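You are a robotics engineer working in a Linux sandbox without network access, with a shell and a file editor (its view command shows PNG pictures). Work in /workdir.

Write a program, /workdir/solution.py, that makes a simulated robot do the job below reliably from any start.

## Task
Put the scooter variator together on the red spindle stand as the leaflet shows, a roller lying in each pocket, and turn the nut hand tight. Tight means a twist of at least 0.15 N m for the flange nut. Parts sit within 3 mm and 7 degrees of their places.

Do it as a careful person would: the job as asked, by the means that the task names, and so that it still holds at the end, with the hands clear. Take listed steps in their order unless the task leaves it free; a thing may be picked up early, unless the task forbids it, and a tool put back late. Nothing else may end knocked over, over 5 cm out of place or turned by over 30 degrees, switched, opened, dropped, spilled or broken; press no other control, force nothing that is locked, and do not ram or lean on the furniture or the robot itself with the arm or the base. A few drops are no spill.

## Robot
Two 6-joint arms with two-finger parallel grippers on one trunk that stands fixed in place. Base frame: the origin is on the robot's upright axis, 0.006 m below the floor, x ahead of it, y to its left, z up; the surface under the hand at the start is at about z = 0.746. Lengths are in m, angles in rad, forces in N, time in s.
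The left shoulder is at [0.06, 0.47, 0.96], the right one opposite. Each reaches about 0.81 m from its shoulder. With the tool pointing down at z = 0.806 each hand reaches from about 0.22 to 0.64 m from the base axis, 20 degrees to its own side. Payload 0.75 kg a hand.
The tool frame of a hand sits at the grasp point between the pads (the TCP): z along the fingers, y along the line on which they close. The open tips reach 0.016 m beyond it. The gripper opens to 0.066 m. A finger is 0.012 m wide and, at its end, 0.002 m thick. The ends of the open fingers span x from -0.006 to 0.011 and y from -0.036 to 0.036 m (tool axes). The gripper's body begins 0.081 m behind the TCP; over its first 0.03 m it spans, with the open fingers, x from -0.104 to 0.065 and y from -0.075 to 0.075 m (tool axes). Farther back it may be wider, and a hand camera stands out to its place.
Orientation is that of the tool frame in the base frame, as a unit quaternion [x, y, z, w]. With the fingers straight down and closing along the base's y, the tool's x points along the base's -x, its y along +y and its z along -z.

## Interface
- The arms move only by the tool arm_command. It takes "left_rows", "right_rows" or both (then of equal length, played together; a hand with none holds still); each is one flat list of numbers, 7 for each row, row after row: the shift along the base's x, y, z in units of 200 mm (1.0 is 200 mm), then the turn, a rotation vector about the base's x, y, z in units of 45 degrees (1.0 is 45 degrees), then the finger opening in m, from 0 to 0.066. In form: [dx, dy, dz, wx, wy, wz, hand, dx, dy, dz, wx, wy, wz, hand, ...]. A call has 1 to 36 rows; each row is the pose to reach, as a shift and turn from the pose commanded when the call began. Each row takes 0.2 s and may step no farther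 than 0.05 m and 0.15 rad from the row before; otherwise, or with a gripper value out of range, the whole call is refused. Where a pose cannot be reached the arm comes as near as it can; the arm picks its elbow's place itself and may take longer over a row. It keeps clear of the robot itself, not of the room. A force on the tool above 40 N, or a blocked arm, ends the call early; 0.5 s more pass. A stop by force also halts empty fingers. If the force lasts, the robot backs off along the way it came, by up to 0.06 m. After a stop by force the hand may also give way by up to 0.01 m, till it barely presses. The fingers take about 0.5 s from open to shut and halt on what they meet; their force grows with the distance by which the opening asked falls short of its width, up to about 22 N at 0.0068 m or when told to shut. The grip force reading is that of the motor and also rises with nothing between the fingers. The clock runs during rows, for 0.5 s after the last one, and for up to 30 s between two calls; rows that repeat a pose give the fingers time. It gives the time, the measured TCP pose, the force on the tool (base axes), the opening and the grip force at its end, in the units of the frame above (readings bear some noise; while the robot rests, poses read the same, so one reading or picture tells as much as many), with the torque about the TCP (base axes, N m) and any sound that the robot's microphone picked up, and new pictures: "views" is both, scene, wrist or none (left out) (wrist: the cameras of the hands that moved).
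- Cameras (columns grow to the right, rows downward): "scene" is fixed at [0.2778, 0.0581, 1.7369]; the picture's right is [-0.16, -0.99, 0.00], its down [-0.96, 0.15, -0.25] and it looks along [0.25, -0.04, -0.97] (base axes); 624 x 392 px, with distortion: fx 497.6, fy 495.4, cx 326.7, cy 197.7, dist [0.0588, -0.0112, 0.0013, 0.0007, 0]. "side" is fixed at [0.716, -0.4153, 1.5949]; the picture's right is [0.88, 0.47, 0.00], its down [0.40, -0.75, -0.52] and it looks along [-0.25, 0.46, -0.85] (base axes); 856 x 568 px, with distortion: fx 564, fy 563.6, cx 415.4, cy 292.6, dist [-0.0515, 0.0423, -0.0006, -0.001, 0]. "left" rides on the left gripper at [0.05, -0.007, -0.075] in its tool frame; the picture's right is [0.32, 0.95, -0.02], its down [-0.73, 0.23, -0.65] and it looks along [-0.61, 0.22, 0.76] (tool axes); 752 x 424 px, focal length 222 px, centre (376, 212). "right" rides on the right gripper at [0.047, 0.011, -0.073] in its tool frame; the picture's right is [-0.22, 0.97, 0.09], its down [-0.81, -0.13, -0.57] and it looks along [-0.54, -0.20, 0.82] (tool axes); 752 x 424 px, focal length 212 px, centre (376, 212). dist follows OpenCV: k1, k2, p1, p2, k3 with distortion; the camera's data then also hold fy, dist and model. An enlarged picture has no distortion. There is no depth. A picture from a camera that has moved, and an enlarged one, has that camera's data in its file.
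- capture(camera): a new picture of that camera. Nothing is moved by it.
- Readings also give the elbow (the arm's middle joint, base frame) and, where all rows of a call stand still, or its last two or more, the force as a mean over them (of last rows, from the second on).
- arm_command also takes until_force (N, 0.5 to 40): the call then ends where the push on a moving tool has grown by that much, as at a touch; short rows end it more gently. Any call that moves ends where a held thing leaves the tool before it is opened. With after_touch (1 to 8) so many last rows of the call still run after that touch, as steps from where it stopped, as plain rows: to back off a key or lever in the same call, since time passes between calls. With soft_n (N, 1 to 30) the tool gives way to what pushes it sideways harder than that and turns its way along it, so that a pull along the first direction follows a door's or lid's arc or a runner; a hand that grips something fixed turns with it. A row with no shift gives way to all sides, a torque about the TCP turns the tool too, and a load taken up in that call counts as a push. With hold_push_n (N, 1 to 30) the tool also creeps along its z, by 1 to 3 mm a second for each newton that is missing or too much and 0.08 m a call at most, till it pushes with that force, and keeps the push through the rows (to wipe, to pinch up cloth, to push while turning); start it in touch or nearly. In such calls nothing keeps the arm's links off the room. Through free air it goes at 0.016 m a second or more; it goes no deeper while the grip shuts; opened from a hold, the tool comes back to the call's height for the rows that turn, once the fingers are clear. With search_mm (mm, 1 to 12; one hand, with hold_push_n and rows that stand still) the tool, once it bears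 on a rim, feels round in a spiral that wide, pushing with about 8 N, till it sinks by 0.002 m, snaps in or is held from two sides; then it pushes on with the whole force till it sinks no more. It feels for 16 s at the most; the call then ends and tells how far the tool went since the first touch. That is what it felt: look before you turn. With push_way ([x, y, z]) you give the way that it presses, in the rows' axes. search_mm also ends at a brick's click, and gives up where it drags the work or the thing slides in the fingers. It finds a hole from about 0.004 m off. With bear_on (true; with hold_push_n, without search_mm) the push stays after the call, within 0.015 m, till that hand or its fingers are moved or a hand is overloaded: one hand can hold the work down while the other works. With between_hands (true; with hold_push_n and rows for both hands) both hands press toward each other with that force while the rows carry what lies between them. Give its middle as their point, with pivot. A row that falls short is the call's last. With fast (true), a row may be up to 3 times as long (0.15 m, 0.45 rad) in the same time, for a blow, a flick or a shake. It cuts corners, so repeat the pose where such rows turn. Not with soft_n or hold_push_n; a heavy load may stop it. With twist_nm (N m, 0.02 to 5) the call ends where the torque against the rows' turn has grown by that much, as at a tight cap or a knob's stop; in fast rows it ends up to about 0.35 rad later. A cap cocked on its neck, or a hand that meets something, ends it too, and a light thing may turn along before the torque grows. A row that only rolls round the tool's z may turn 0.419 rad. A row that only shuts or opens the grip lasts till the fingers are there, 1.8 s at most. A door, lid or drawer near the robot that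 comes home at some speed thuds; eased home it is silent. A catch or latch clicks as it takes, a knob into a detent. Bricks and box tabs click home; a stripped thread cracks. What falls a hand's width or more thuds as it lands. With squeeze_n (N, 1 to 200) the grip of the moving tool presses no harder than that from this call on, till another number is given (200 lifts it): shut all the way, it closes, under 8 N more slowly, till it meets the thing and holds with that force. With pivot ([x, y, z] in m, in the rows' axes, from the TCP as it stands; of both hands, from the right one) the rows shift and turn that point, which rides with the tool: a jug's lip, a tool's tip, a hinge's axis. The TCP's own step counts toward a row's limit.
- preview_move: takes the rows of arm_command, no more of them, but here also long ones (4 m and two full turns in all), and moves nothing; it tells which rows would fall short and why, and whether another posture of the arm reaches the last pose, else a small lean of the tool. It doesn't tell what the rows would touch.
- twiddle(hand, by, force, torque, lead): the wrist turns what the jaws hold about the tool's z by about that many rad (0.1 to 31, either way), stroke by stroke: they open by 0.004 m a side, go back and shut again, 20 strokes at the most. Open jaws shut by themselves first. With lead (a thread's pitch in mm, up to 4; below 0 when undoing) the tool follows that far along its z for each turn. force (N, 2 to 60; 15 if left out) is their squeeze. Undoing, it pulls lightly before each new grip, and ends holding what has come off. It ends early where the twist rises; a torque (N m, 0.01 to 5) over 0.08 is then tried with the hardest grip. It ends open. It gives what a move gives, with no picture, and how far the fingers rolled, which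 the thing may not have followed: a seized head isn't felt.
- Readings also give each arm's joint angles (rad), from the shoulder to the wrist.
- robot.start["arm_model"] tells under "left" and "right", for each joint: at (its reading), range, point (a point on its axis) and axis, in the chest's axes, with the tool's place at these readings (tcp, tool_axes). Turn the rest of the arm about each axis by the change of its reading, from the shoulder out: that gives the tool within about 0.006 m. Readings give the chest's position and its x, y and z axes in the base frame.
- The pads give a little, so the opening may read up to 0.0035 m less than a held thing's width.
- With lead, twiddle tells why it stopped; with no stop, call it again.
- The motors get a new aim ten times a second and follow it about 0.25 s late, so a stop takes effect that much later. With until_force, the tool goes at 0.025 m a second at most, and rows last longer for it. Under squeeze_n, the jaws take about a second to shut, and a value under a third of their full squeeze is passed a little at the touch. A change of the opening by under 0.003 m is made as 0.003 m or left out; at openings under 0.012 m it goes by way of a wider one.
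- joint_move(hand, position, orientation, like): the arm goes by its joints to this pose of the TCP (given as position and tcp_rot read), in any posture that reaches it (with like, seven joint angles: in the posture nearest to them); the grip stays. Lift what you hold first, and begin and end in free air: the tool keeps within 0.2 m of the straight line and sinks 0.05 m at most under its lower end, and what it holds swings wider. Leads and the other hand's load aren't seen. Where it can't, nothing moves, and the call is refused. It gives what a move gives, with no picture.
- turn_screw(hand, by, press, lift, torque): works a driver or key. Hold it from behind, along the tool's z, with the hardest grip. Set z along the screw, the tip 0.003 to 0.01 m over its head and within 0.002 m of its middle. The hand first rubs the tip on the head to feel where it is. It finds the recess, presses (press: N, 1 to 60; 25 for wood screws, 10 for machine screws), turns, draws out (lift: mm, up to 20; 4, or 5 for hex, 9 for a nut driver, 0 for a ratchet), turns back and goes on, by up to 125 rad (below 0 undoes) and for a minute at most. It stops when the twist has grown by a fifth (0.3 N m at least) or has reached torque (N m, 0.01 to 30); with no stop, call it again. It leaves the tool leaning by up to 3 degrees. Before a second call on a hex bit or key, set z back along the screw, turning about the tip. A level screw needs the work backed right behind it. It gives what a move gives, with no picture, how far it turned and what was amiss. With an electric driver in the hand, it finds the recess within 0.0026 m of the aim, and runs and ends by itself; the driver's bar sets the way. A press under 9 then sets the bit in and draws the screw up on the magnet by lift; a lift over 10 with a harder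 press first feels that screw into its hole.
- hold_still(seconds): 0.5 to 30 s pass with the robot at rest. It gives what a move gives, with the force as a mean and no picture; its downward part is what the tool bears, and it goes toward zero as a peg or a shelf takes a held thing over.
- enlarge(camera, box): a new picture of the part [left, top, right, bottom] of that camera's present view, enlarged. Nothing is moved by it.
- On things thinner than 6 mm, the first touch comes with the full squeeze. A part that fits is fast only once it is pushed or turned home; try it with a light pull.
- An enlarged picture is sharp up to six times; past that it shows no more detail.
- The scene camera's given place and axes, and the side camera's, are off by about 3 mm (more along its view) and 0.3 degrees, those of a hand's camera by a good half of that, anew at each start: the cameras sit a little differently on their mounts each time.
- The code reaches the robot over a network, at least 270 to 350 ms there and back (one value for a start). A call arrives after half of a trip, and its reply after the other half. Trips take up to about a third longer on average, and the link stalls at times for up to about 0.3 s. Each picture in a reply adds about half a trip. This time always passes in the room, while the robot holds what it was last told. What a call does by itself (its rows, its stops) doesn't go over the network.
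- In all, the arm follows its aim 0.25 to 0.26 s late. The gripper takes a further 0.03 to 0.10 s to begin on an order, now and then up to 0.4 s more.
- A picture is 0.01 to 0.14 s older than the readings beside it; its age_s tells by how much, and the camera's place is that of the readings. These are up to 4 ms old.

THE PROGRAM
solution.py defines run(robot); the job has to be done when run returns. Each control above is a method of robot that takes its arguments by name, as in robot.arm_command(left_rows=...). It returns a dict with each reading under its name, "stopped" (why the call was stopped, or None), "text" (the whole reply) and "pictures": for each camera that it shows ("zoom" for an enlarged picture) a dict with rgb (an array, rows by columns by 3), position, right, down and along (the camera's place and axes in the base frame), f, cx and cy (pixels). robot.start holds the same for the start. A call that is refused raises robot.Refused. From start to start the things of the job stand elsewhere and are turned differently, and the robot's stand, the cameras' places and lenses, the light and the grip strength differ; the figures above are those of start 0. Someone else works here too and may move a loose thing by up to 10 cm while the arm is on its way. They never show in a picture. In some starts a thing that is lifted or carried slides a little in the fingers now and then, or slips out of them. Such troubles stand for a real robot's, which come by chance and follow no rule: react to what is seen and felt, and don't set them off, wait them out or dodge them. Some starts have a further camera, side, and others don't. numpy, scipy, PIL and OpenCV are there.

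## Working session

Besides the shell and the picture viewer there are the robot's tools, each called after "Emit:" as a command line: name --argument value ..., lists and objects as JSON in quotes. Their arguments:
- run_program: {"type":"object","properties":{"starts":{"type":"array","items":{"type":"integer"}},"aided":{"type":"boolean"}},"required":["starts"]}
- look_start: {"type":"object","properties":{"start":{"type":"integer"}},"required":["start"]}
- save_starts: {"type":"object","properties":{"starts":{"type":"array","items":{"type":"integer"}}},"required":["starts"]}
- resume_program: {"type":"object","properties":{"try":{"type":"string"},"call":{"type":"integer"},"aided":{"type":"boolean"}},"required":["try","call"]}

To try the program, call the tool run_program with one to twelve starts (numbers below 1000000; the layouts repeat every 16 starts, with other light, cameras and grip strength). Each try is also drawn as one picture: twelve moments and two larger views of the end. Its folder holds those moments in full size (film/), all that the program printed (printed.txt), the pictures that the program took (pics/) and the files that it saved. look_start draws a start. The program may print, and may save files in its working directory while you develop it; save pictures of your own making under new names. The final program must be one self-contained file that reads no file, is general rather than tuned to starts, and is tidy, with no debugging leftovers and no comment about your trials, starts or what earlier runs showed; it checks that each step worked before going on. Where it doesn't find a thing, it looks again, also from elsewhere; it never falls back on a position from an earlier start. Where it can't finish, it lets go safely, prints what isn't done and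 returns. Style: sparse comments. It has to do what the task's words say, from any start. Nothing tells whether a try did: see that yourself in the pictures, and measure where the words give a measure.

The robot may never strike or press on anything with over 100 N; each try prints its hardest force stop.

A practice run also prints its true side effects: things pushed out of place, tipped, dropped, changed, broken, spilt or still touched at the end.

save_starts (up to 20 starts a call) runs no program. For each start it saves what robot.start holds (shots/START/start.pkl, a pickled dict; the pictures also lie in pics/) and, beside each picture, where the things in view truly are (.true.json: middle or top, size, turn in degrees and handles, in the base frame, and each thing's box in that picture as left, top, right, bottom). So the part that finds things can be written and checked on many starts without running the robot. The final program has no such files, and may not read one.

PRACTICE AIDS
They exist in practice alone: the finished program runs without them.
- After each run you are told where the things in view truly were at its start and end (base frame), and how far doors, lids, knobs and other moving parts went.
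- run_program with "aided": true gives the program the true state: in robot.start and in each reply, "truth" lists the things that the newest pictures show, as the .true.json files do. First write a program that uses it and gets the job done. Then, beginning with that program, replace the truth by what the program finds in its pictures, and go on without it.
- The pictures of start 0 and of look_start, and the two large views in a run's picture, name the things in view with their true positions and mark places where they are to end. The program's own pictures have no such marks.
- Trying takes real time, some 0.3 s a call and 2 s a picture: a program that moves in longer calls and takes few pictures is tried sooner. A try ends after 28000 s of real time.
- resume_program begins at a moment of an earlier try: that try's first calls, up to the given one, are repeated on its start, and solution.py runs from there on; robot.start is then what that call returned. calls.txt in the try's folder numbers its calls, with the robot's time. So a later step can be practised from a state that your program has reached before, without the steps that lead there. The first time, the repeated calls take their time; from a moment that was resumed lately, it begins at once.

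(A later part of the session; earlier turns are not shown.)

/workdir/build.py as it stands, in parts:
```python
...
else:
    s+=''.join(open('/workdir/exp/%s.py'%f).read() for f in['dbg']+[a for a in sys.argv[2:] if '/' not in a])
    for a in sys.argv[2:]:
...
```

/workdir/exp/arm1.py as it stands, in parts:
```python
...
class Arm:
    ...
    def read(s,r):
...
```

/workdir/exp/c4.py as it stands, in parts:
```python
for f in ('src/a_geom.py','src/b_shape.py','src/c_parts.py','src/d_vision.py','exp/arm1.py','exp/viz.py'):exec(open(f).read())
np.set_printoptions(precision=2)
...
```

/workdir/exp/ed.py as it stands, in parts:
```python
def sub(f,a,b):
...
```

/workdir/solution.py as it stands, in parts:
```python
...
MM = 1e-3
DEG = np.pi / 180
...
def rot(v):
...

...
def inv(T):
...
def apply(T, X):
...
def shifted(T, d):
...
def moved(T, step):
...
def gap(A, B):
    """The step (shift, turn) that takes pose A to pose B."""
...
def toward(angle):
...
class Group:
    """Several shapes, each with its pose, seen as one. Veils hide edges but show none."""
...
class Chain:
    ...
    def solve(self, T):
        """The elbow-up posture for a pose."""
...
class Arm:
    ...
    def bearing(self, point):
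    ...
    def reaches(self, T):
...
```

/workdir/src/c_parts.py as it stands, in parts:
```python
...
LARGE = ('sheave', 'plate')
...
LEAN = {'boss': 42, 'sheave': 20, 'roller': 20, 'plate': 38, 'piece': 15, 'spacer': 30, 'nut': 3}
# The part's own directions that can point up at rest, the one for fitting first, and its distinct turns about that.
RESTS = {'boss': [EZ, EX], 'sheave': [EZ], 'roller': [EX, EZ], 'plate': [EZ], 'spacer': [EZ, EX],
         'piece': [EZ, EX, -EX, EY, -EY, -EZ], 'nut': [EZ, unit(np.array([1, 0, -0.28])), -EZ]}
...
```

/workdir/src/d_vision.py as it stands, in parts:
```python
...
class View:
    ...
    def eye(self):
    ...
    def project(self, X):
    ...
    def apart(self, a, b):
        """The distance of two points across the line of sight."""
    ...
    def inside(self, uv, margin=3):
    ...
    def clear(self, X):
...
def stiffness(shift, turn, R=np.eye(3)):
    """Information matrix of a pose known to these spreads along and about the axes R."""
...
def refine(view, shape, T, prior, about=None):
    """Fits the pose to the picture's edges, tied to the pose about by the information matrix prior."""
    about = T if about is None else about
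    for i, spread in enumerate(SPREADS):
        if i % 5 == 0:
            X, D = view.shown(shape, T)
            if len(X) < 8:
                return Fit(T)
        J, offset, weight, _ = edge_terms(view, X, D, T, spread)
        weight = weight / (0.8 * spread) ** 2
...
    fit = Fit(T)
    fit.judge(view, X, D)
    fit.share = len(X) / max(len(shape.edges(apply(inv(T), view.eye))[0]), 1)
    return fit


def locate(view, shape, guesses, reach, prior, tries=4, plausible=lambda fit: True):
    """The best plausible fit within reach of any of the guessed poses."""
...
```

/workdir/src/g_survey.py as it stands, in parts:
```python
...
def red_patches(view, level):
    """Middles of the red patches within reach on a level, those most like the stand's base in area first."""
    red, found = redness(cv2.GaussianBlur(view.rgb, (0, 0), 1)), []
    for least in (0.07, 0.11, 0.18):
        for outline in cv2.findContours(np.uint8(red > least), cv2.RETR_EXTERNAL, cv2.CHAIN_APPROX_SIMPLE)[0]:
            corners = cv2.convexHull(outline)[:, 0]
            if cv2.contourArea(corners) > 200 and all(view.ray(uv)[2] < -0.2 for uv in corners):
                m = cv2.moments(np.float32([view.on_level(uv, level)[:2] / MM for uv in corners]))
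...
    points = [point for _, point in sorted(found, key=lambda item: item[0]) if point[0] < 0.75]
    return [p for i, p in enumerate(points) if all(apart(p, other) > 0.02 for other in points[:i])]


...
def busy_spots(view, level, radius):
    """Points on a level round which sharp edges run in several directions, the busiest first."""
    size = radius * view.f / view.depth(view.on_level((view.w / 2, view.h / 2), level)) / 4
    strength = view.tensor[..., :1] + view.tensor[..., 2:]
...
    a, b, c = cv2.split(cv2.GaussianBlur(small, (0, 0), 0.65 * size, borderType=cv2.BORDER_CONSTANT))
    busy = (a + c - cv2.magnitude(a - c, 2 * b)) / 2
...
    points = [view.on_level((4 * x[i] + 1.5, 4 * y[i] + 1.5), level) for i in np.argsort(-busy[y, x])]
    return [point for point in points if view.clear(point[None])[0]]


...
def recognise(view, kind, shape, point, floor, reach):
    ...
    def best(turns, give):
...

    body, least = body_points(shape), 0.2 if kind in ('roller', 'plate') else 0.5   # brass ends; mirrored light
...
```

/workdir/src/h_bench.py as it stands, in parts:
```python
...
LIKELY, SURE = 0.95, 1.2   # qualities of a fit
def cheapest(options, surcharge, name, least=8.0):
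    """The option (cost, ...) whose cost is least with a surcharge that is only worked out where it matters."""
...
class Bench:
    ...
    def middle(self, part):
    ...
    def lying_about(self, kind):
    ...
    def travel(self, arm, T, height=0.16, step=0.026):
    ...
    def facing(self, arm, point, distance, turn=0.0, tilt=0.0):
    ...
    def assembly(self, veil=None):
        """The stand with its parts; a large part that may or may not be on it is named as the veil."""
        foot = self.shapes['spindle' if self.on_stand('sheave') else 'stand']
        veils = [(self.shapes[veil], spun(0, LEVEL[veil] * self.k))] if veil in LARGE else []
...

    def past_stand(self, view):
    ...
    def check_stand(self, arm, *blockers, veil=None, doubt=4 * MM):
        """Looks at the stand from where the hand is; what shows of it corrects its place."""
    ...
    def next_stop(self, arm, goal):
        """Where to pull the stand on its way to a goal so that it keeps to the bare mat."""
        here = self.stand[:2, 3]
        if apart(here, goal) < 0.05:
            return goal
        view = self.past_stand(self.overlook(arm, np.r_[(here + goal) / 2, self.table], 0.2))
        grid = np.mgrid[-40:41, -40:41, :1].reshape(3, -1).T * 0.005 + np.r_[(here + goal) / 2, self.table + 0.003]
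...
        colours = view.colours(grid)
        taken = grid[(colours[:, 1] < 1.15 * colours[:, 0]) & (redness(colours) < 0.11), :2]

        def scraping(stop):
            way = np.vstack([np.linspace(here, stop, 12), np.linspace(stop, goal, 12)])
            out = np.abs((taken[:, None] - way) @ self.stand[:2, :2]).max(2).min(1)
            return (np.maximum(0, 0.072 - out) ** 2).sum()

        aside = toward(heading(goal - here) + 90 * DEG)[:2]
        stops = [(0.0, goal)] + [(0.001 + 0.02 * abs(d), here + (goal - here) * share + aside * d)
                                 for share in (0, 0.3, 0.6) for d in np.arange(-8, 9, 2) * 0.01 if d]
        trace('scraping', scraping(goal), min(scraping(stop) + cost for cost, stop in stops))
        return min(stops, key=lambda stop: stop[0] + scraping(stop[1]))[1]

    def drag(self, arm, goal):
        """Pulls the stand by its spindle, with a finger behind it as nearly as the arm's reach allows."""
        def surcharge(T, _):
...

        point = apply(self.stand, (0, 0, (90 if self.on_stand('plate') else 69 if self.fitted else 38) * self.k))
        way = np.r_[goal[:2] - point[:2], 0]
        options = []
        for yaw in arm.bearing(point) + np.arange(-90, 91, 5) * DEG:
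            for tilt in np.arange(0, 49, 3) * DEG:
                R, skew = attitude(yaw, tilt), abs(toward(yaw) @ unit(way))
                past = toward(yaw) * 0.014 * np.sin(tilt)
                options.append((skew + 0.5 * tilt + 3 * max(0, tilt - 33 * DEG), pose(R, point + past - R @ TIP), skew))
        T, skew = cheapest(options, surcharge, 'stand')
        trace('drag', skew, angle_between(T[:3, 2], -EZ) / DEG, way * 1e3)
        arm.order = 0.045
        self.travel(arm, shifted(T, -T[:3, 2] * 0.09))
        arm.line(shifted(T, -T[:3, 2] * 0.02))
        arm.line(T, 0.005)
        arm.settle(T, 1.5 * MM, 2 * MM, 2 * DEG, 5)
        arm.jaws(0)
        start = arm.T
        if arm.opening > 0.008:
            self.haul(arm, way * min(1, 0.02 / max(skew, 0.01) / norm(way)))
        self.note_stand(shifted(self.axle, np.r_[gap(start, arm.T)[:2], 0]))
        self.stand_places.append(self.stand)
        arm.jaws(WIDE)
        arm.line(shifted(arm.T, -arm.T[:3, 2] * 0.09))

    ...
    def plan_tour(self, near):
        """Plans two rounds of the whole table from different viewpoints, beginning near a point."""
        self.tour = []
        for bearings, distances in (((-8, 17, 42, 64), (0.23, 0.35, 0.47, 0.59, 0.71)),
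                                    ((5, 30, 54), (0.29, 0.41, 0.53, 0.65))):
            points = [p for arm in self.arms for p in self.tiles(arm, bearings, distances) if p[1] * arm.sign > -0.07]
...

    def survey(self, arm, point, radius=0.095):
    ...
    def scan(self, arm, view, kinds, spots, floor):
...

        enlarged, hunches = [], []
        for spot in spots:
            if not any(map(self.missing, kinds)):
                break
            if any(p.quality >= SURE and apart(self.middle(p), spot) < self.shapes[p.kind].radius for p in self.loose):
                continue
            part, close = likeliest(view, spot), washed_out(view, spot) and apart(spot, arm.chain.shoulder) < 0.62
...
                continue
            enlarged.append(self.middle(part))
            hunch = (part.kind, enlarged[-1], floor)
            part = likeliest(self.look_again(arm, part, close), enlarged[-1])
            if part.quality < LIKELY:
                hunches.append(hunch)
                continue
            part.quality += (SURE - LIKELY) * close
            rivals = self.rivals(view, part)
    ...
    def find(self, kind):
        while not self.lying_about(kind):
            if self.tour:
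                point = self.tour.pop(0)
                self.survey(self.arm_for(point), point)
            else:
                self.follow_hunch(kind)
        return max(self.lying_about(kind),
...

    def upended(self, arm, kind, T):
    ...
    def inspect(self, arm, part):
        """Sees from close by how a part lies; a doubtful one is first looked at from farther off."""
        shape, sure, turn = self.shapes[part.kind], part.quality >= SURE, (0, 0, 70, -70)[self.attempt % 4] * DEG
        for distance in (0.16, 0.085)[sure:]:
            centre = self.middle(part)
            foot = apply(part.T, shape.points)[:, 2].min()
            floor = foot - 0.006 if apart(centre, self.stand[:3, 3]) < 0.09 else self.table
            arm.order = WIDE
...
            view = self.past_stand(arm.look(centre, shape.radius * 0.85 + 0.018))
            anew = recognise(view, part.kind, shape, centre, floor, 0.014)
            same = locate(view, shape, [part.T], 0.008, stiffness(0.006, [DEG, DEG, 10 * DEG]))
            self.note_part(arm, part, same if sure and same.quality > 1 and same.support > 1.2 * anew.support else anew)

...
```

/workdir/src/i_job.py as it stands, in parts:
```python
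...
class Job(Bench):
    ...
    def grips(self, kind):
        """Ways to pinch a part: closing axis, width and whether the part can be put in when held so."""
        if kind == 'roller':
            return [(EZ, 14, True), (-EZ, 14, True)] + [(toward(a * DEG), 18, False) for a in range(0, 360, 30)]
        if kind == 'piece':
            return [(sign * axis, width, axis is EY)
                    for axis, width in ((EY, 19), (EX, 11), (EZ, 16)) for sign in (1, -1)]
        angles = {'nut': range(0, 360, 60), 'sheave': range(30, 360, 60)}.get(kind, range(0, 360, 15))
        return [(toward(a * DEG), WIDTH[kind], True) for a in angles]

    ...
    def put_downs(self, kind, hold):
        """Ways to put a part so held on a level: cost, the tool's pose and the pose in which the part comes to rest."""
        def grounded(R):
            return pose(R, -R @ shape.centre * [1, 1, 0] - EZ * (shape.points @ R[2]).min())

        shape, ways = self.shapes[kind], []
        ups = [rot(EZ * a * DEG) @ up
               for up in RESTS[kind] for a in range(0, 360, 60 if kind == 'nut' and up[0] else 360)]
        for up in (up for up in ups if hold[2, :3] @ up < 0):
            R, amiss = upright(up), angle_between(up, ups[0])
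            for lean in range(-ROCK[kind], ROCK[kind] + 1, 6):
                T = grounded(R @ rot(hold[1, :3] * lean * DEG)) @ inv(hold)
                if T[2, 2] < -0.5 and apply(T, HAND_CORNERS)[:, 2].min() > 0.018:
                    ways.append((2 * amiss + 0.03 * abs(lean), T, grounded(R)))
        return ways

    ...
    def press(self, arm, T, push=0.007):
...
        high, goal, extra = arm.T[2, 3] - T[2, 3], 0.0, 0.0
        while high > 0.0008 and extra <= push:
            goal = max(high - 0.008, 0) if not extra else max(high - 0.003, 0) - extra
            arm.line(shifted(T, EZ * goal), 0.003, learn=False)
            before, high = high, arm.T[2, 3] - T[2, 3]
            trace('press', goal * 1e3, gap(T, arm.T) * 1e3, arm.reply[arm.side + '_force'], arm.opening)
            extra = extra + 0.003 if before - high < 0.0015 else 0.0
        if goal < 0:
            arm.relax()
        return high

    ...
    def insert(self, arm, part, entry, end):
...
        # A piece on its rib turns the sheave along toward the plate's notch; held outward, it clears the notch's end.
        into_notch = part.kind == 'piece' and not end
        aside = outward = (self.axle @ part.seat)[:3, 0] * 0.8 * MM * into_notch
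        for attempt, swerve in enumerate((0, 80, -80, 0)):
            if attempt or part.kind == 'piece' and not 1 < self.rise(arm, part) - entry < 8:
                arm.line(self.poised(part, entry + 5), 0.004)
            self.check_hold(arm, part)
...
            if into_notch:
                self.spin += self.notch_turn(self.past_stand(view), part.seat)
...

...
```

```bash
cd /workdir && diff -r src /tmp/src_29 && cat > /tmp/e1.py <<'EOF'
import sys;sys.path.insert(0,'/workdir/exp')
from ed import *
sub('src/d_vision.py','''        T = moved(T, np.linalg.solve(J.T @ (J * weight[:, None]) + prior, J.T @ (weight * offset) + prior @ gap(T, about)))
''','''        pull = J.T @ (weight * offset) + prior @ gap(T, about)
        T = moved(T, np.linalg.solve(J.T @ (J * weight[:, None]) + prior, pull))
''')
sub('src/g_survey.py','''                found.append((abs(np.log(m['m00'] / 120 ** 2)), np.r_[np.array([m['m10'], m['m01']]) / m['m00'] * MM, level]))
''','''                middle = np.array([m['m10'], m['m01']]) / m['m00'] * MM
                found.append((abs(np.log(m['m00'] / 120 ** 2)), np.r_[middle, level]))
''')
sub('src/g_survey.py','''    small = cv2.resize(view.tensor * strength / (strength ** 2 + 4), None, fx=0.25, fy=0.25, interpolation=cv2.INTER_AREA)
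''','''    evened = view.tensor * strength / (strength ** 2 + 4)
    small = cv2.resize(evened, None, fx=0.25, fy=0.25, interpolation=cv2.INTER_AREA)
''')
sub('src/g_survey.py','''    y, x = np.nonzero((busy == cv2.dilate(busy, np.ones((5, 5), np.uint8))) & (busy > np.percentile(busy, 30) + 0.08 / size))
''','''    peaks = busy == cv2.dilate(busy, np.ones((5, 5), np.uint8))
    y, x = np.nonzero(peaks & (busy > np.percentile(busy, 30) + 0.08 / size))
''')
sub('src/g_survey.py','''        return locate(view, shape, list(map(resting, turns)), reach, stiffness(0.006, [give, give, 10 * DEG]), 6, plausible)
''','''        prior = stiffness(0.006, [give, give, 10 * DEG])
        return locate(view, shape, list(map(resting, turns)), reach, prior, 6, plausible)
''')
sub('src/h_bench.py','''        return Group([(foot, np.eye(4))] + [(self.shapes[p.kind], p.seat) for p in self.fitted if p.kind != 'roller'], veils)
''','''        parts = [(self.shapes[part.kind], part.seat) for part in self.fitted if part.kind != 'roller']
        return Group([(foot, np.eye(4))] + parts, veils)
''')
sub('src/h_bench.py','''        grid = grid[view.inside(view.project(grid)) & view.clear(grid) & (np.abs(apply(inv(self.stand), grid)).max(1) > 0.068)]
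''','''        beside_stand = np.abs(apply(inv(self.stand), grid)).max(1) > 0.068
        grid = grid[view.inside(view.project(grid)) & view.clear(grid) & beside_stand]
''')
sub('src/h_bench.py','''        """Pulls the stand by its spindle, with a finger behind it as nearly as the arm's reach allows."""
''','''        """Pulls the stand by its spindle, with a finger behind it as nearly as the arm's reach allows."""
        def surcharge(T, _):
            return 0 if arm.reaches(T) and arm.reaches(shifted(T, way)) else np.inf

''')
sub('src/h_bench.py','''cheapest(options, lambda T, _: 0 if arm.reaches(T) and arm.reaches(shifted(T, way)) else np.inf, 'stand')''','''cheapest(options, surcharge, 'stand')''')
sub('src/h_bench.py','''        for bearings, distances in (((-8, 17, 42, 64), (0.23, 0.35, 0.47, 0.59, 0.71)), ((5, 30, 54), (0.29, 0.41, 0.53, 0.65))):
''','''        for bearings, distances in (((-8, 17, 42, 64), (0.23, 0.35, 0.47, 0.59, 0.71)),
                                    ((5, 30, 54), (0.29, 0.41, 0.53, 0.65))):
''')
sub('src/h_bench.py','''            self.tour += sorted(points + [self.stand[:3, 3]], key=lambda p: apart(p, near) + 0.15 * (p[1] * near[1] < -0.005))
''','''            points.append(self.stand[:3, 3])
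            self.tour += sorted(points, key=lambda p: apart(p, near) + 0.15 * (p[1] * near[1] < -0.005))
''')
sub('src/h_bench.py','''            if part.quality < (0.55 if close else 0.75) or any(view.apart(self.middle(part), c) < 0.003 for c in enlarged):
''','''            seen_before = any(view.apart(self.middle(part), centre) < 0.003 for centre in enlarged)
            if part.quality < (0.55 if close else 0.75) or seen_before:
''') if 0 else None
sub('src/h_bench.py','''            if part.quality < (0.55 if close else 0.75) or any(view.apart(self.middle(part), c) < 0.003 for c in enlarged):
''','''            if (part.quality < (0.55 if close else 0.75)
                    or any(view.apart(self.middle(part), centre) < 0.003 for centre in enlarged)):
''')
sub('src/h_bench.py','''        return max(self.lying_about(kind), key=lambda p: min(p.quality, SURE) - 0.1 * apart(p.T[:3, 3], self.stand[:3, 3]))
''','''        return max(self.lying_about(kind),
                   key=lambda part: min(part.quality, SURE) - 0.1 * apart(part.T[:3, 3], self.stand[:3, 3]))
''')
sub('src/h_bench.py','''            self.travel(arm, self.facing(arm, centre + 0.4 * shape.radius * toward(arm.bearing(centre) - turn), distance, turn))
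''','''            beyond = centre + 0.4 * shape.radius * toward(arm.bearing(centre) - turn)
            self.travel(arm, self.facing(arm, beyond, distance, turn))
''')
sub('src/i_job.py','''            return [(sign * axis, width, axis is EY) for axis, width in ((EY, 19), (EX, 11), (EZ, 16)) for sign in (1, -1)]
''','''            return [(sign * axis, width, axis is EY)
                    for axis, width in ((EY, 19), (EX, 11), (EZ, 16)) for sign in (1, -1)]
''')
sub('src/i_job.py','''        ups = [rot(EZ * a * DEG) @ up for up in RESTS[kind] for a in range(0, 360, 60 if kind == 'nut' and up[0] else 360)]
''','''        ups = [rot(EZ * a * DEG) @ up
               for up in RESTS[kind] for a in range(0, 360, 60 if kind == 'nut' and up[0] else 360)]
''')
sub('src/i_job.py','''"""Lowers the tool to a pose, aiming by up to push beyond it if it is held up. Returns the height that remains."""''','''"""Lowers the tool to a pose, aiming by up to push beyond it if it is held up. Returns the height left."""''')
sub('src/i_job.py','''"""Lines the held part up just above an entry and lowers it through. A retry aims against the way the tool slid."""''','''"""Lines the held part up above an entry and lowers it through. A retry aims against the way the tool slid."""''')
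sub('src/i_job.py','''            view = self.check_stand(arm, (self.shapes[part.kind], arm.T @ part.hold), doubt=(1 if part.kind in LARGE else 3) * MM)
''','''            doubt = (1 if part.kind in LARGE else 3) * MM
            view = self.check_stand(arm, (self.shapes[part.kind], arm.T @ part.hold), doubt=doubt)
''')
sub('src/c_parts.py','''# The part's own directions that can point up at rest, the one for fitting first, and its distinct turns about that.''','''# The part's own directions that can point up at rest, the one for fitting first, and its distinct turns about that.''')
EOF
python3 /tmp/e1.py && python3 build.py final && python3 exp/lint.py; awk 'length>120{print FNR": "length}' solution.py; python3 - <<'EOF'
import re
s=open('/workdir/solution.py').read()
print([s[:m.start()].count('\n') for m in re.finditer(r'\n\n\n\n',s)])
print([l for l in s.splitlines() if '#' in l and '-----' not in l])
EOF
sed -n 330,590p solution.py
```

```text
undefined set()
attrs set()
unused {'run', '_'}
[]
["COUNTS = {'boss': 1, 'sheave': 1, 'roller': 6, 'plate': 1, 'piece': 3, 'spacer': 1, 'nut': 1}   # in the leaflet's order", '# Height of each seat on the stand, and the heights above it at which the part has to enter something.', '# Where the fingertips pinch a part, how wide it is there and how far (degrees) the fingers may lean as it goes in.', "# The part's own directions that can point up at rest, the one for fitting first, and its distinct turns about that.", '# How far (degrees) a part may lean when it is let go on the table.', '        self.count, self.share = 0, 0.0   # edge points that show, and their share of all', "        self.score = self.closure = 0.0   # mean agreement, overall and on the outline's weakest side", '        self.support = -np.inf            # pixels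 of edge that agree, less those that do not', "    body, least = body_points(shape), 0.2 if kind in ('roller', 'plate') else 0.5   # brass ends; mirrored light", 'WORK_PLACE = np.array([0.32, 0.0])   # both hands reach the spindle from straight above here', "                   for y in np.arange(-0.5, 0.5, 0.012) if x > 0.2 or z > 0.84])   # the robot's own base, with a margin", 'LIKELY, SURE = 0.95, 1.2   # qualities of a fit', "        if fit.score < (0.6 if kind == 'nut' else 0.5):   # the bare thread has some of the nut's edges", "        leeway = (5 if kind == 'piece' else 3) * MM   # a piece is either down in its notch or stands 8 mm higher", "ROLL = 2.7   # the wrist's turn to either side for a stroke on the nut", "        # A piece on its rib turns the sheave along toward the plate's notch; held outward, it clears the notch's end."]
         'piece': [EZ, EX, -EX, EY, -EY, -EZ], 'nut': [EZ, unit(np.array([1, 0, -0.28])), -EZ]}
SPINS = {'boss': [0], 'sheave': range(0, 120, 8), 'roller': [0], 'plate': range(0, 120, 12),
         'piece': range(0, 360, 15), 'spacer': [0], 'nut': range(0, 60, 15)}
# How far (degrees) a part may lean when it is let go on the table.
ROCK = {'boss': 12, 'sheave': 0, 'roller': 12, 'plate': 0, 'piece': 12, 'spacer': 24, 'nut': 30}
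PITCH = 1.25 * MM


# ---------------------------------------------------------------- pictures

SPREADS = (12, 10, 8, 8, 6, 5, 4, 3, 3, 2, 2, 1.5, 1.5, 1.5)


class View:
    """A pinhole picture; its camera pose T may be given in any frame."""

    BINS = 12

    def __init__(self, picture, T=None):
        self.rgb = np.ascontiguousarray(picture['rgb'])
        self.h, self.w = self.rgb.shape[:2]
        self.f, self.c = picture['f'], np.array([picture['cx'], picture['cy']]) - 0.5
        self.T = camera_pose(picture) if T is None else T
        self.blockers = []
        self._tensor, self._maps = None, {}

    @property
    def eye(self):
        return self.T[:3, 3]

    def project(self, X):
        Y = (np.asarray(X) - self.eye) @ self.T[:3, :3]
        return self.f * Y[..., :2] / np.maximum(Y[..., 2:], 1e-4) + self.c

    def depth(self, X):
        return (np.asarray(X) - self.eye) @ self.T[:3, 2]

    def ray(self, uv):
        return self.T[:3, :3] @ np.r_[(np.asarray(uv) - self.c) / self.f, 1]

    def on_level(self, uv, z):
        ray = self.ray(uv)
        return self.eye + ray * (z - self.eye[2]) / ray[2]

    def apart(self, a, b):
        """The distance of two points across the line of sight."""
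        return norm(self.project(a) - self.project(b)) * max(self.depth(a), self.depth(b)) / self.f

    def inside(self, uv, margin=3):
        return (uv.min(-1) > margin) & (uv[..., 0] < self.w - 1 - margin) & (uv[..., 1] < self.h - 1 - margin)

    def clear(self, X):
        free = self.depth(X) > 0.01
        for shape, T in self.blockers:
            free[free] = ~shape.hides(apply(inv(T), X[free]), apply(inv(T), self.eye))
        return free

    def shown(self, shape, T, margin=3):
        X, D = shape.edges(apply(inv(T), self.eye))
        W = apply(T, X)
        ok = self.inside(self.project(W), margin)
        ok[ok] = self.clear(W[ok])
        return X[ok], D[ok]

    def outline(self, X, D, T):
        W = apply(T, X)
        uv = self.project(W)
        t = unit(self.project(W + 1e-5 * D @ T[:3, :3].T) - uv)
        return W, uv, np.c_[-t[:, 1], t[:, 0]]

    @property
    def tensor(self):
        """Colour structure tensor, in units of the faintest edge that stands out of the grain."""
        if self._tensor is None:
            img = cv2.GaussianBlur(np.sqrt(self.rgb.astype(np.float32) + 8), (0, 0), 1.0)
            gx, gy = cv2.Scharr(img, -1, 1, 0, scale=1 / 32), cv2.Scharr(img, -1, 0, 1, scale=1 / 32)
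            total = np.ones((1, 3), np.float32)
            J = cv2.merge([cv2.transform(a * b, total) for a, b in ((gx, gx), (gx, gy), (gy, gy))])
            grain = np.sqrt(np.median(J[::4, ::4, 0] + J[::4, ::4, 2]))
            self._tensor = J / np.float32(np.hypot(2.2 * grain, 0.07) ** 2)
        return self._tensor

    def nearest_edges(self, uv, normal, spread):
        """For each point, the offset along its normal to the likeliest edge, and how clear that edge is."""
        reach = int(2.5 * spread) + 2
        steps = np.arange(-reach, reach + 1, dtype=np.float32)
        n = normal.astype(np.float32)
        nx, ny = n[:, :1], n[:, 1:]
        at = uv.astype(np.float32)
        J = cv2.remap(self.tensor, at[:, :1] + nx * steps, at[:, 1:] + ny * steps, cv2.INTER_LINEAR)
        across = J[..., 0] * nx * nx + 2 * J[..., 1] * nx * ny + J[..., 2] * ny * ny
        along = J[..., 0] + J[..., 2] - across
        r = np.sqrt(np.maximum(across, 0))
        before, mid, after = r[:, :-2], r[:, 1:-1], r[:, 2:]
        peak = (mid > before) & (mid >= after) & (mid > 0.7) & (across > 4 * along)[:, 1:-1]
        offset = steps[1:-1] + peak * (after - before) / np.maximum(2 * (2 * mid - before - after), 1e-6)
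        clarity = peak * mid * mid / (mid * mid + 1)
        best = np.argmax(clarity * mid ** 0.2 * np.exp(-0.5 * (offset / spread) ** 2), axis=1)
        rows = np.arange(len(uv))
        return offset[rows, best], clarity[rows, best]

    def edge_maps(self, cell):
        """Per edge direction, a map (one value for each cell of pixels) of nearness to such an edge."""
        if cell not in self._maps:
            a, b, c = cv2.split(self.tensor)
            size = np.sqrt(cv2.magnitude(a - c, 2 * b))
            y, x = np.nonzero(size[1:-1, 1:-1] > 0.9)
            y, x = y + 1, x + 1
            angle, s = 0.5 * np.arctan2(2 * b[y, x], a[y, x] - c[y, x]), size[y, x]
            dx, dy = np.rint(np.cos(angle)).astype(int), np.rint(np.sin(angle)).astype(int)
            ridge = (s >= size[y + dy, x + dx]) & (s >= size[y - dy, x - dx])
            y, x, angle, s = y[ridge], x[ridge], angle[ridge], s[ridge]
            maps = np.zeros((self.BINS, self.h // cell + 1, self.w // cell + 1), np.float32)
            where = angle / np.pi * self.BINS
            for step in (-1, 0, 1):
                k = np.rint(where).astype(int) + step
                value = s * s / (s * s + 2) * np.clip(1.75 - 1.25 * np.abs(k - where), 0, 1)
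                np.maximum.at(maps, (k % self.BINS, y // cell, x // cell), value)
            for m in maps:
                near = cv2.dilate(m, np.ones((3, 3), np.uint8))
                m[:] = np.maximum(m, np.maximum(0.75 * near, 0.3 * cv2.dilate(near, np.ones((3, 3), np.uint8))))
            self._maps[cell] = maps - 0.5 * maps.mean(0)
        return self._maps[cell]

    def slide(self, uv, normal, reach, cell):
        """How well an outline matches at each shift of up to reach cells."""
        maps = self.edge_maps(cell)
        bins = np.rint(np.arctan2(normal[:, 1], normal[:, 0]) / np.pi * self.BINS).astype(int) % self.BINS
        size = 2 * reach + 1
        total = np.zeros((size, size), np.float32)
        H, W = maps.shape[1:]
        for k, (x, y) in zip(bins.tolist(), (np.floor((uv + 0.5) / cell).astype(int) - reach).tolist()):
            x0, y0, x1, y1 = max(x, 0), max(y, 0), min(x + size, W), min(y + size, H)
            if x0 < x1 and y0 < y1:
                total[y0 - y:y1 - y, x0 - x:x1 - x] += maps[k, y0:y1, x0:x1]
        return total / max(len(uv), 1)

    def colours(self, X):
        uv = self.project(X)
        ok = self.inside(uv)
        ok[ok] = self.clear(X[ok])
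        x, y = np.rint(uv[ok]).astype(int).T
        return self.rgb[y, x].astype(float)


def camera_pose(picture):
    axes = np.array([picture['right'], picture['down'], picture['along']], float).T
    return pose(Rotation.from_matrix(axes).as_matrix(), picture['position'])


def enlarge(robot, camera, whole, centre, radius):
    """The enlarged picture round a ball, for a camera whose whole view is given."""
    half = np.clip(radius * whole.f / max(whole.depth(centre), 0.02), whole.h / 12, whole.h / 2)
    half = np.array([half * whole.w / whole.h, half])
    middle = np.clip(whole.project(centre), half, [whole.w, whole.h] - half)
    box = np.rint([*(middle - half), *(middle + half)]).astype(int).tolist()
    return robot.enlarge(camera=camera, box=box)['pictures']['zoom']


def search(view, shape, guesses, reach, count=3):
    """The best matches as (score, pose) when each guessed pose is slid across the picture by up to reach."""
    found = []
    for T in guesses:
        centre = apply(T, shape.centre)
        depth = view.depth(centre)
        if depth < 0.02:
            continue
        px = view.f / depth
        cell = int(np.clip(round(shape.radius * px / 18), 2, 6))
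        X, D = view.shown(shape, T, -reach * px)
        if len(X) < 12:
            continue
        _, uv, normal = view.outline(X, D, T)
        pick = np.unique(uv // (2 * cell) @ [1, 4096], return_index=True)[1]
        pick = np.sort(pick)[np.linspace(0, len(pick) - 1, min(len(pick), 160)).astype(int)]
        cells = int(min(reach * px, view.w) / cell) + 1
        score = view.slide(uv[pick], normal[pick], cells, cell)
        for _ in range(count):
            y, x = np.unravel_index(np.argmax(score), score.shape)
            ray = view.ray(view.project(centre) + (np.array([x, y]) - cells) * cell)
            found.append((float(score[y, x]), shifted(T, view.eye + ray * depth - centre)))
            score[max(y - 2, 0):y + 3, max(x - 2, 0):x + 3] = -1
    return sorted(found, key=lambda item: -item[0])


class Fit:
    """A pose and how well its edges agree with the picture."""

    def __init__(self, T):
        self.T = T
        self.count, self.share = 0, 0.0   # edge points that show, and their share of all
        self.score = self.closure = 0.0   # mean agreement, overall and on the outline's weakest side
        self.support = -np.inf            # pixels of edge that agree, less those that do not

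    @property
    def quality(self):
        return self.score + self.closure

    def judge(self, view, X, D):
        """From close by, an edge that is missing where the picture is blank white counts for little."""
        _, uv, normal = view.outline(X, D, self.T)
        agree, depth = edge_terms(view, X, D, self.T, 1.5)[3], max(view.depth(self.T[:3, 3]), 0.02)
        blur = MM * view.f / depth
        length = 2.5 * blur / np.exp(-0.5 * cdist(uv, uv, 'sqeuclidean') / blur ** 2).sum(1)
        blank = cv2.remap(view.rgb, np.float32(uv)[:, None], None, cv2.INTER_LINEAR)[:, 0].min(1) > 240
        heed = length * np.where(blank & (agree < 0.2) & (depth < 0.22), 0.2, 1)
        sides = np.array([toward(a * DEG)[:2] for a in range(0, 360, 30)]).T
        out = uv @ sides
        weight = heed[:, None] * (normal @ sides) ** 4 * (out - out.min(0)) ** 2 + 1e-9
        self.count, self.score = len(X), float(heed @ agree / heed.sum())
        self.closure, self.support = float((agree @ weight / weight.sum(0)).min()), float(length @ (agree - 0.3))


def stiffness(shift, turn, R=np.eye(3)):
    """Information matrix of a pose known to these spreads along and about the axes R."""
    B = np.kron(np.eye(2), R)
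    return B @ np.diag(1 / np.r_[np.broadcast_to(shift, 3), np.broadcast_to(turn, 3)] ** 2) @ B.T


def edge_terms(view, X, D, T, spread):
    """Rows (Jacobian, offset, weight, agreement) that pull the model's edges onto the picture's."""
    W, uv, normal = view.outline(X, D, T)
    offset, clarity = view.nearest_edges(uv, normal, spread)
    slope = np.c_[normal * view.f, -((uv - view.c) * normal).sum(1)] / view.depth(W)[:, None]
    slope = slope @ view.T[:3, :3].T
    weight = clarity / (1 + (offset / (0.6 * spread)) ** 2) ** 2
    return np.c_[slope, np.cross(W - T[:3, 3], slope)], offset, weight, clarity * np.exp(-0.5 * (offset / 1.2) ** 2)


def refine(view, shape, T, prior, about=None):
    """Fits the pose to the picture's edges, tied to the pose about by the information matrix prior."""
    about = T if about is None else about
    for i, spread in enumerate(SPREADS):
        if i % 5 == 0:
            X, D = view.shown(shape, T)
            if len(X) < 8:
                return Fit(T)
        J, offset, weight, _ = edge_terms(view, X, D, T, spread)
        weight = weight / (0.8 * spread) ** 2
        pull = J.T @ (weight * offset) + prior @ gap(T, about)
        T = moved(T, np.linalg.solve(J.T @ (J * weight[:, None]) + prior, pull))
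    fit = Fit(T)
    fit.judge(view, X, D)
    fit.share = len(X) / max(len(shape.edges(apply(inv(T), view.eye))[0]), 1)
    return fit


def locate(view, shape, guesses, reach, prior, tries=4, plausible=lambda fit: True):
    """The best plausible fit within reach of any of the guessed poses."""
    fits = [refine(view, shape, T, prior) for _, T in search(view, shape, guesses, reach, 2)[:tries]]
    return max(filter(plausible, fits), key=lambda fit: fit.support, default=Fit(guesses[0]))


# ---------------------------------------------------------------- the arms

JOINTS = [0, 1, 3, 4, 5, 6]
DOWN = np.diag([-1.0, 1, -1])
TIP = np.array([3.3, 0, 16.3]) * MM
WIDE = 0.066
HAND = [((-32, 32), (-75, 75), (-200, -81)), ((32, 66), (-28, 28), (-95, -74)), ((-112, -32), (-28, 28), (-135, -95))]
HAND_CORNERS = np.array([(x, y, z) for xs, ys, zs in HAND for x in xs for y in ys for z in zs]) * MM
```

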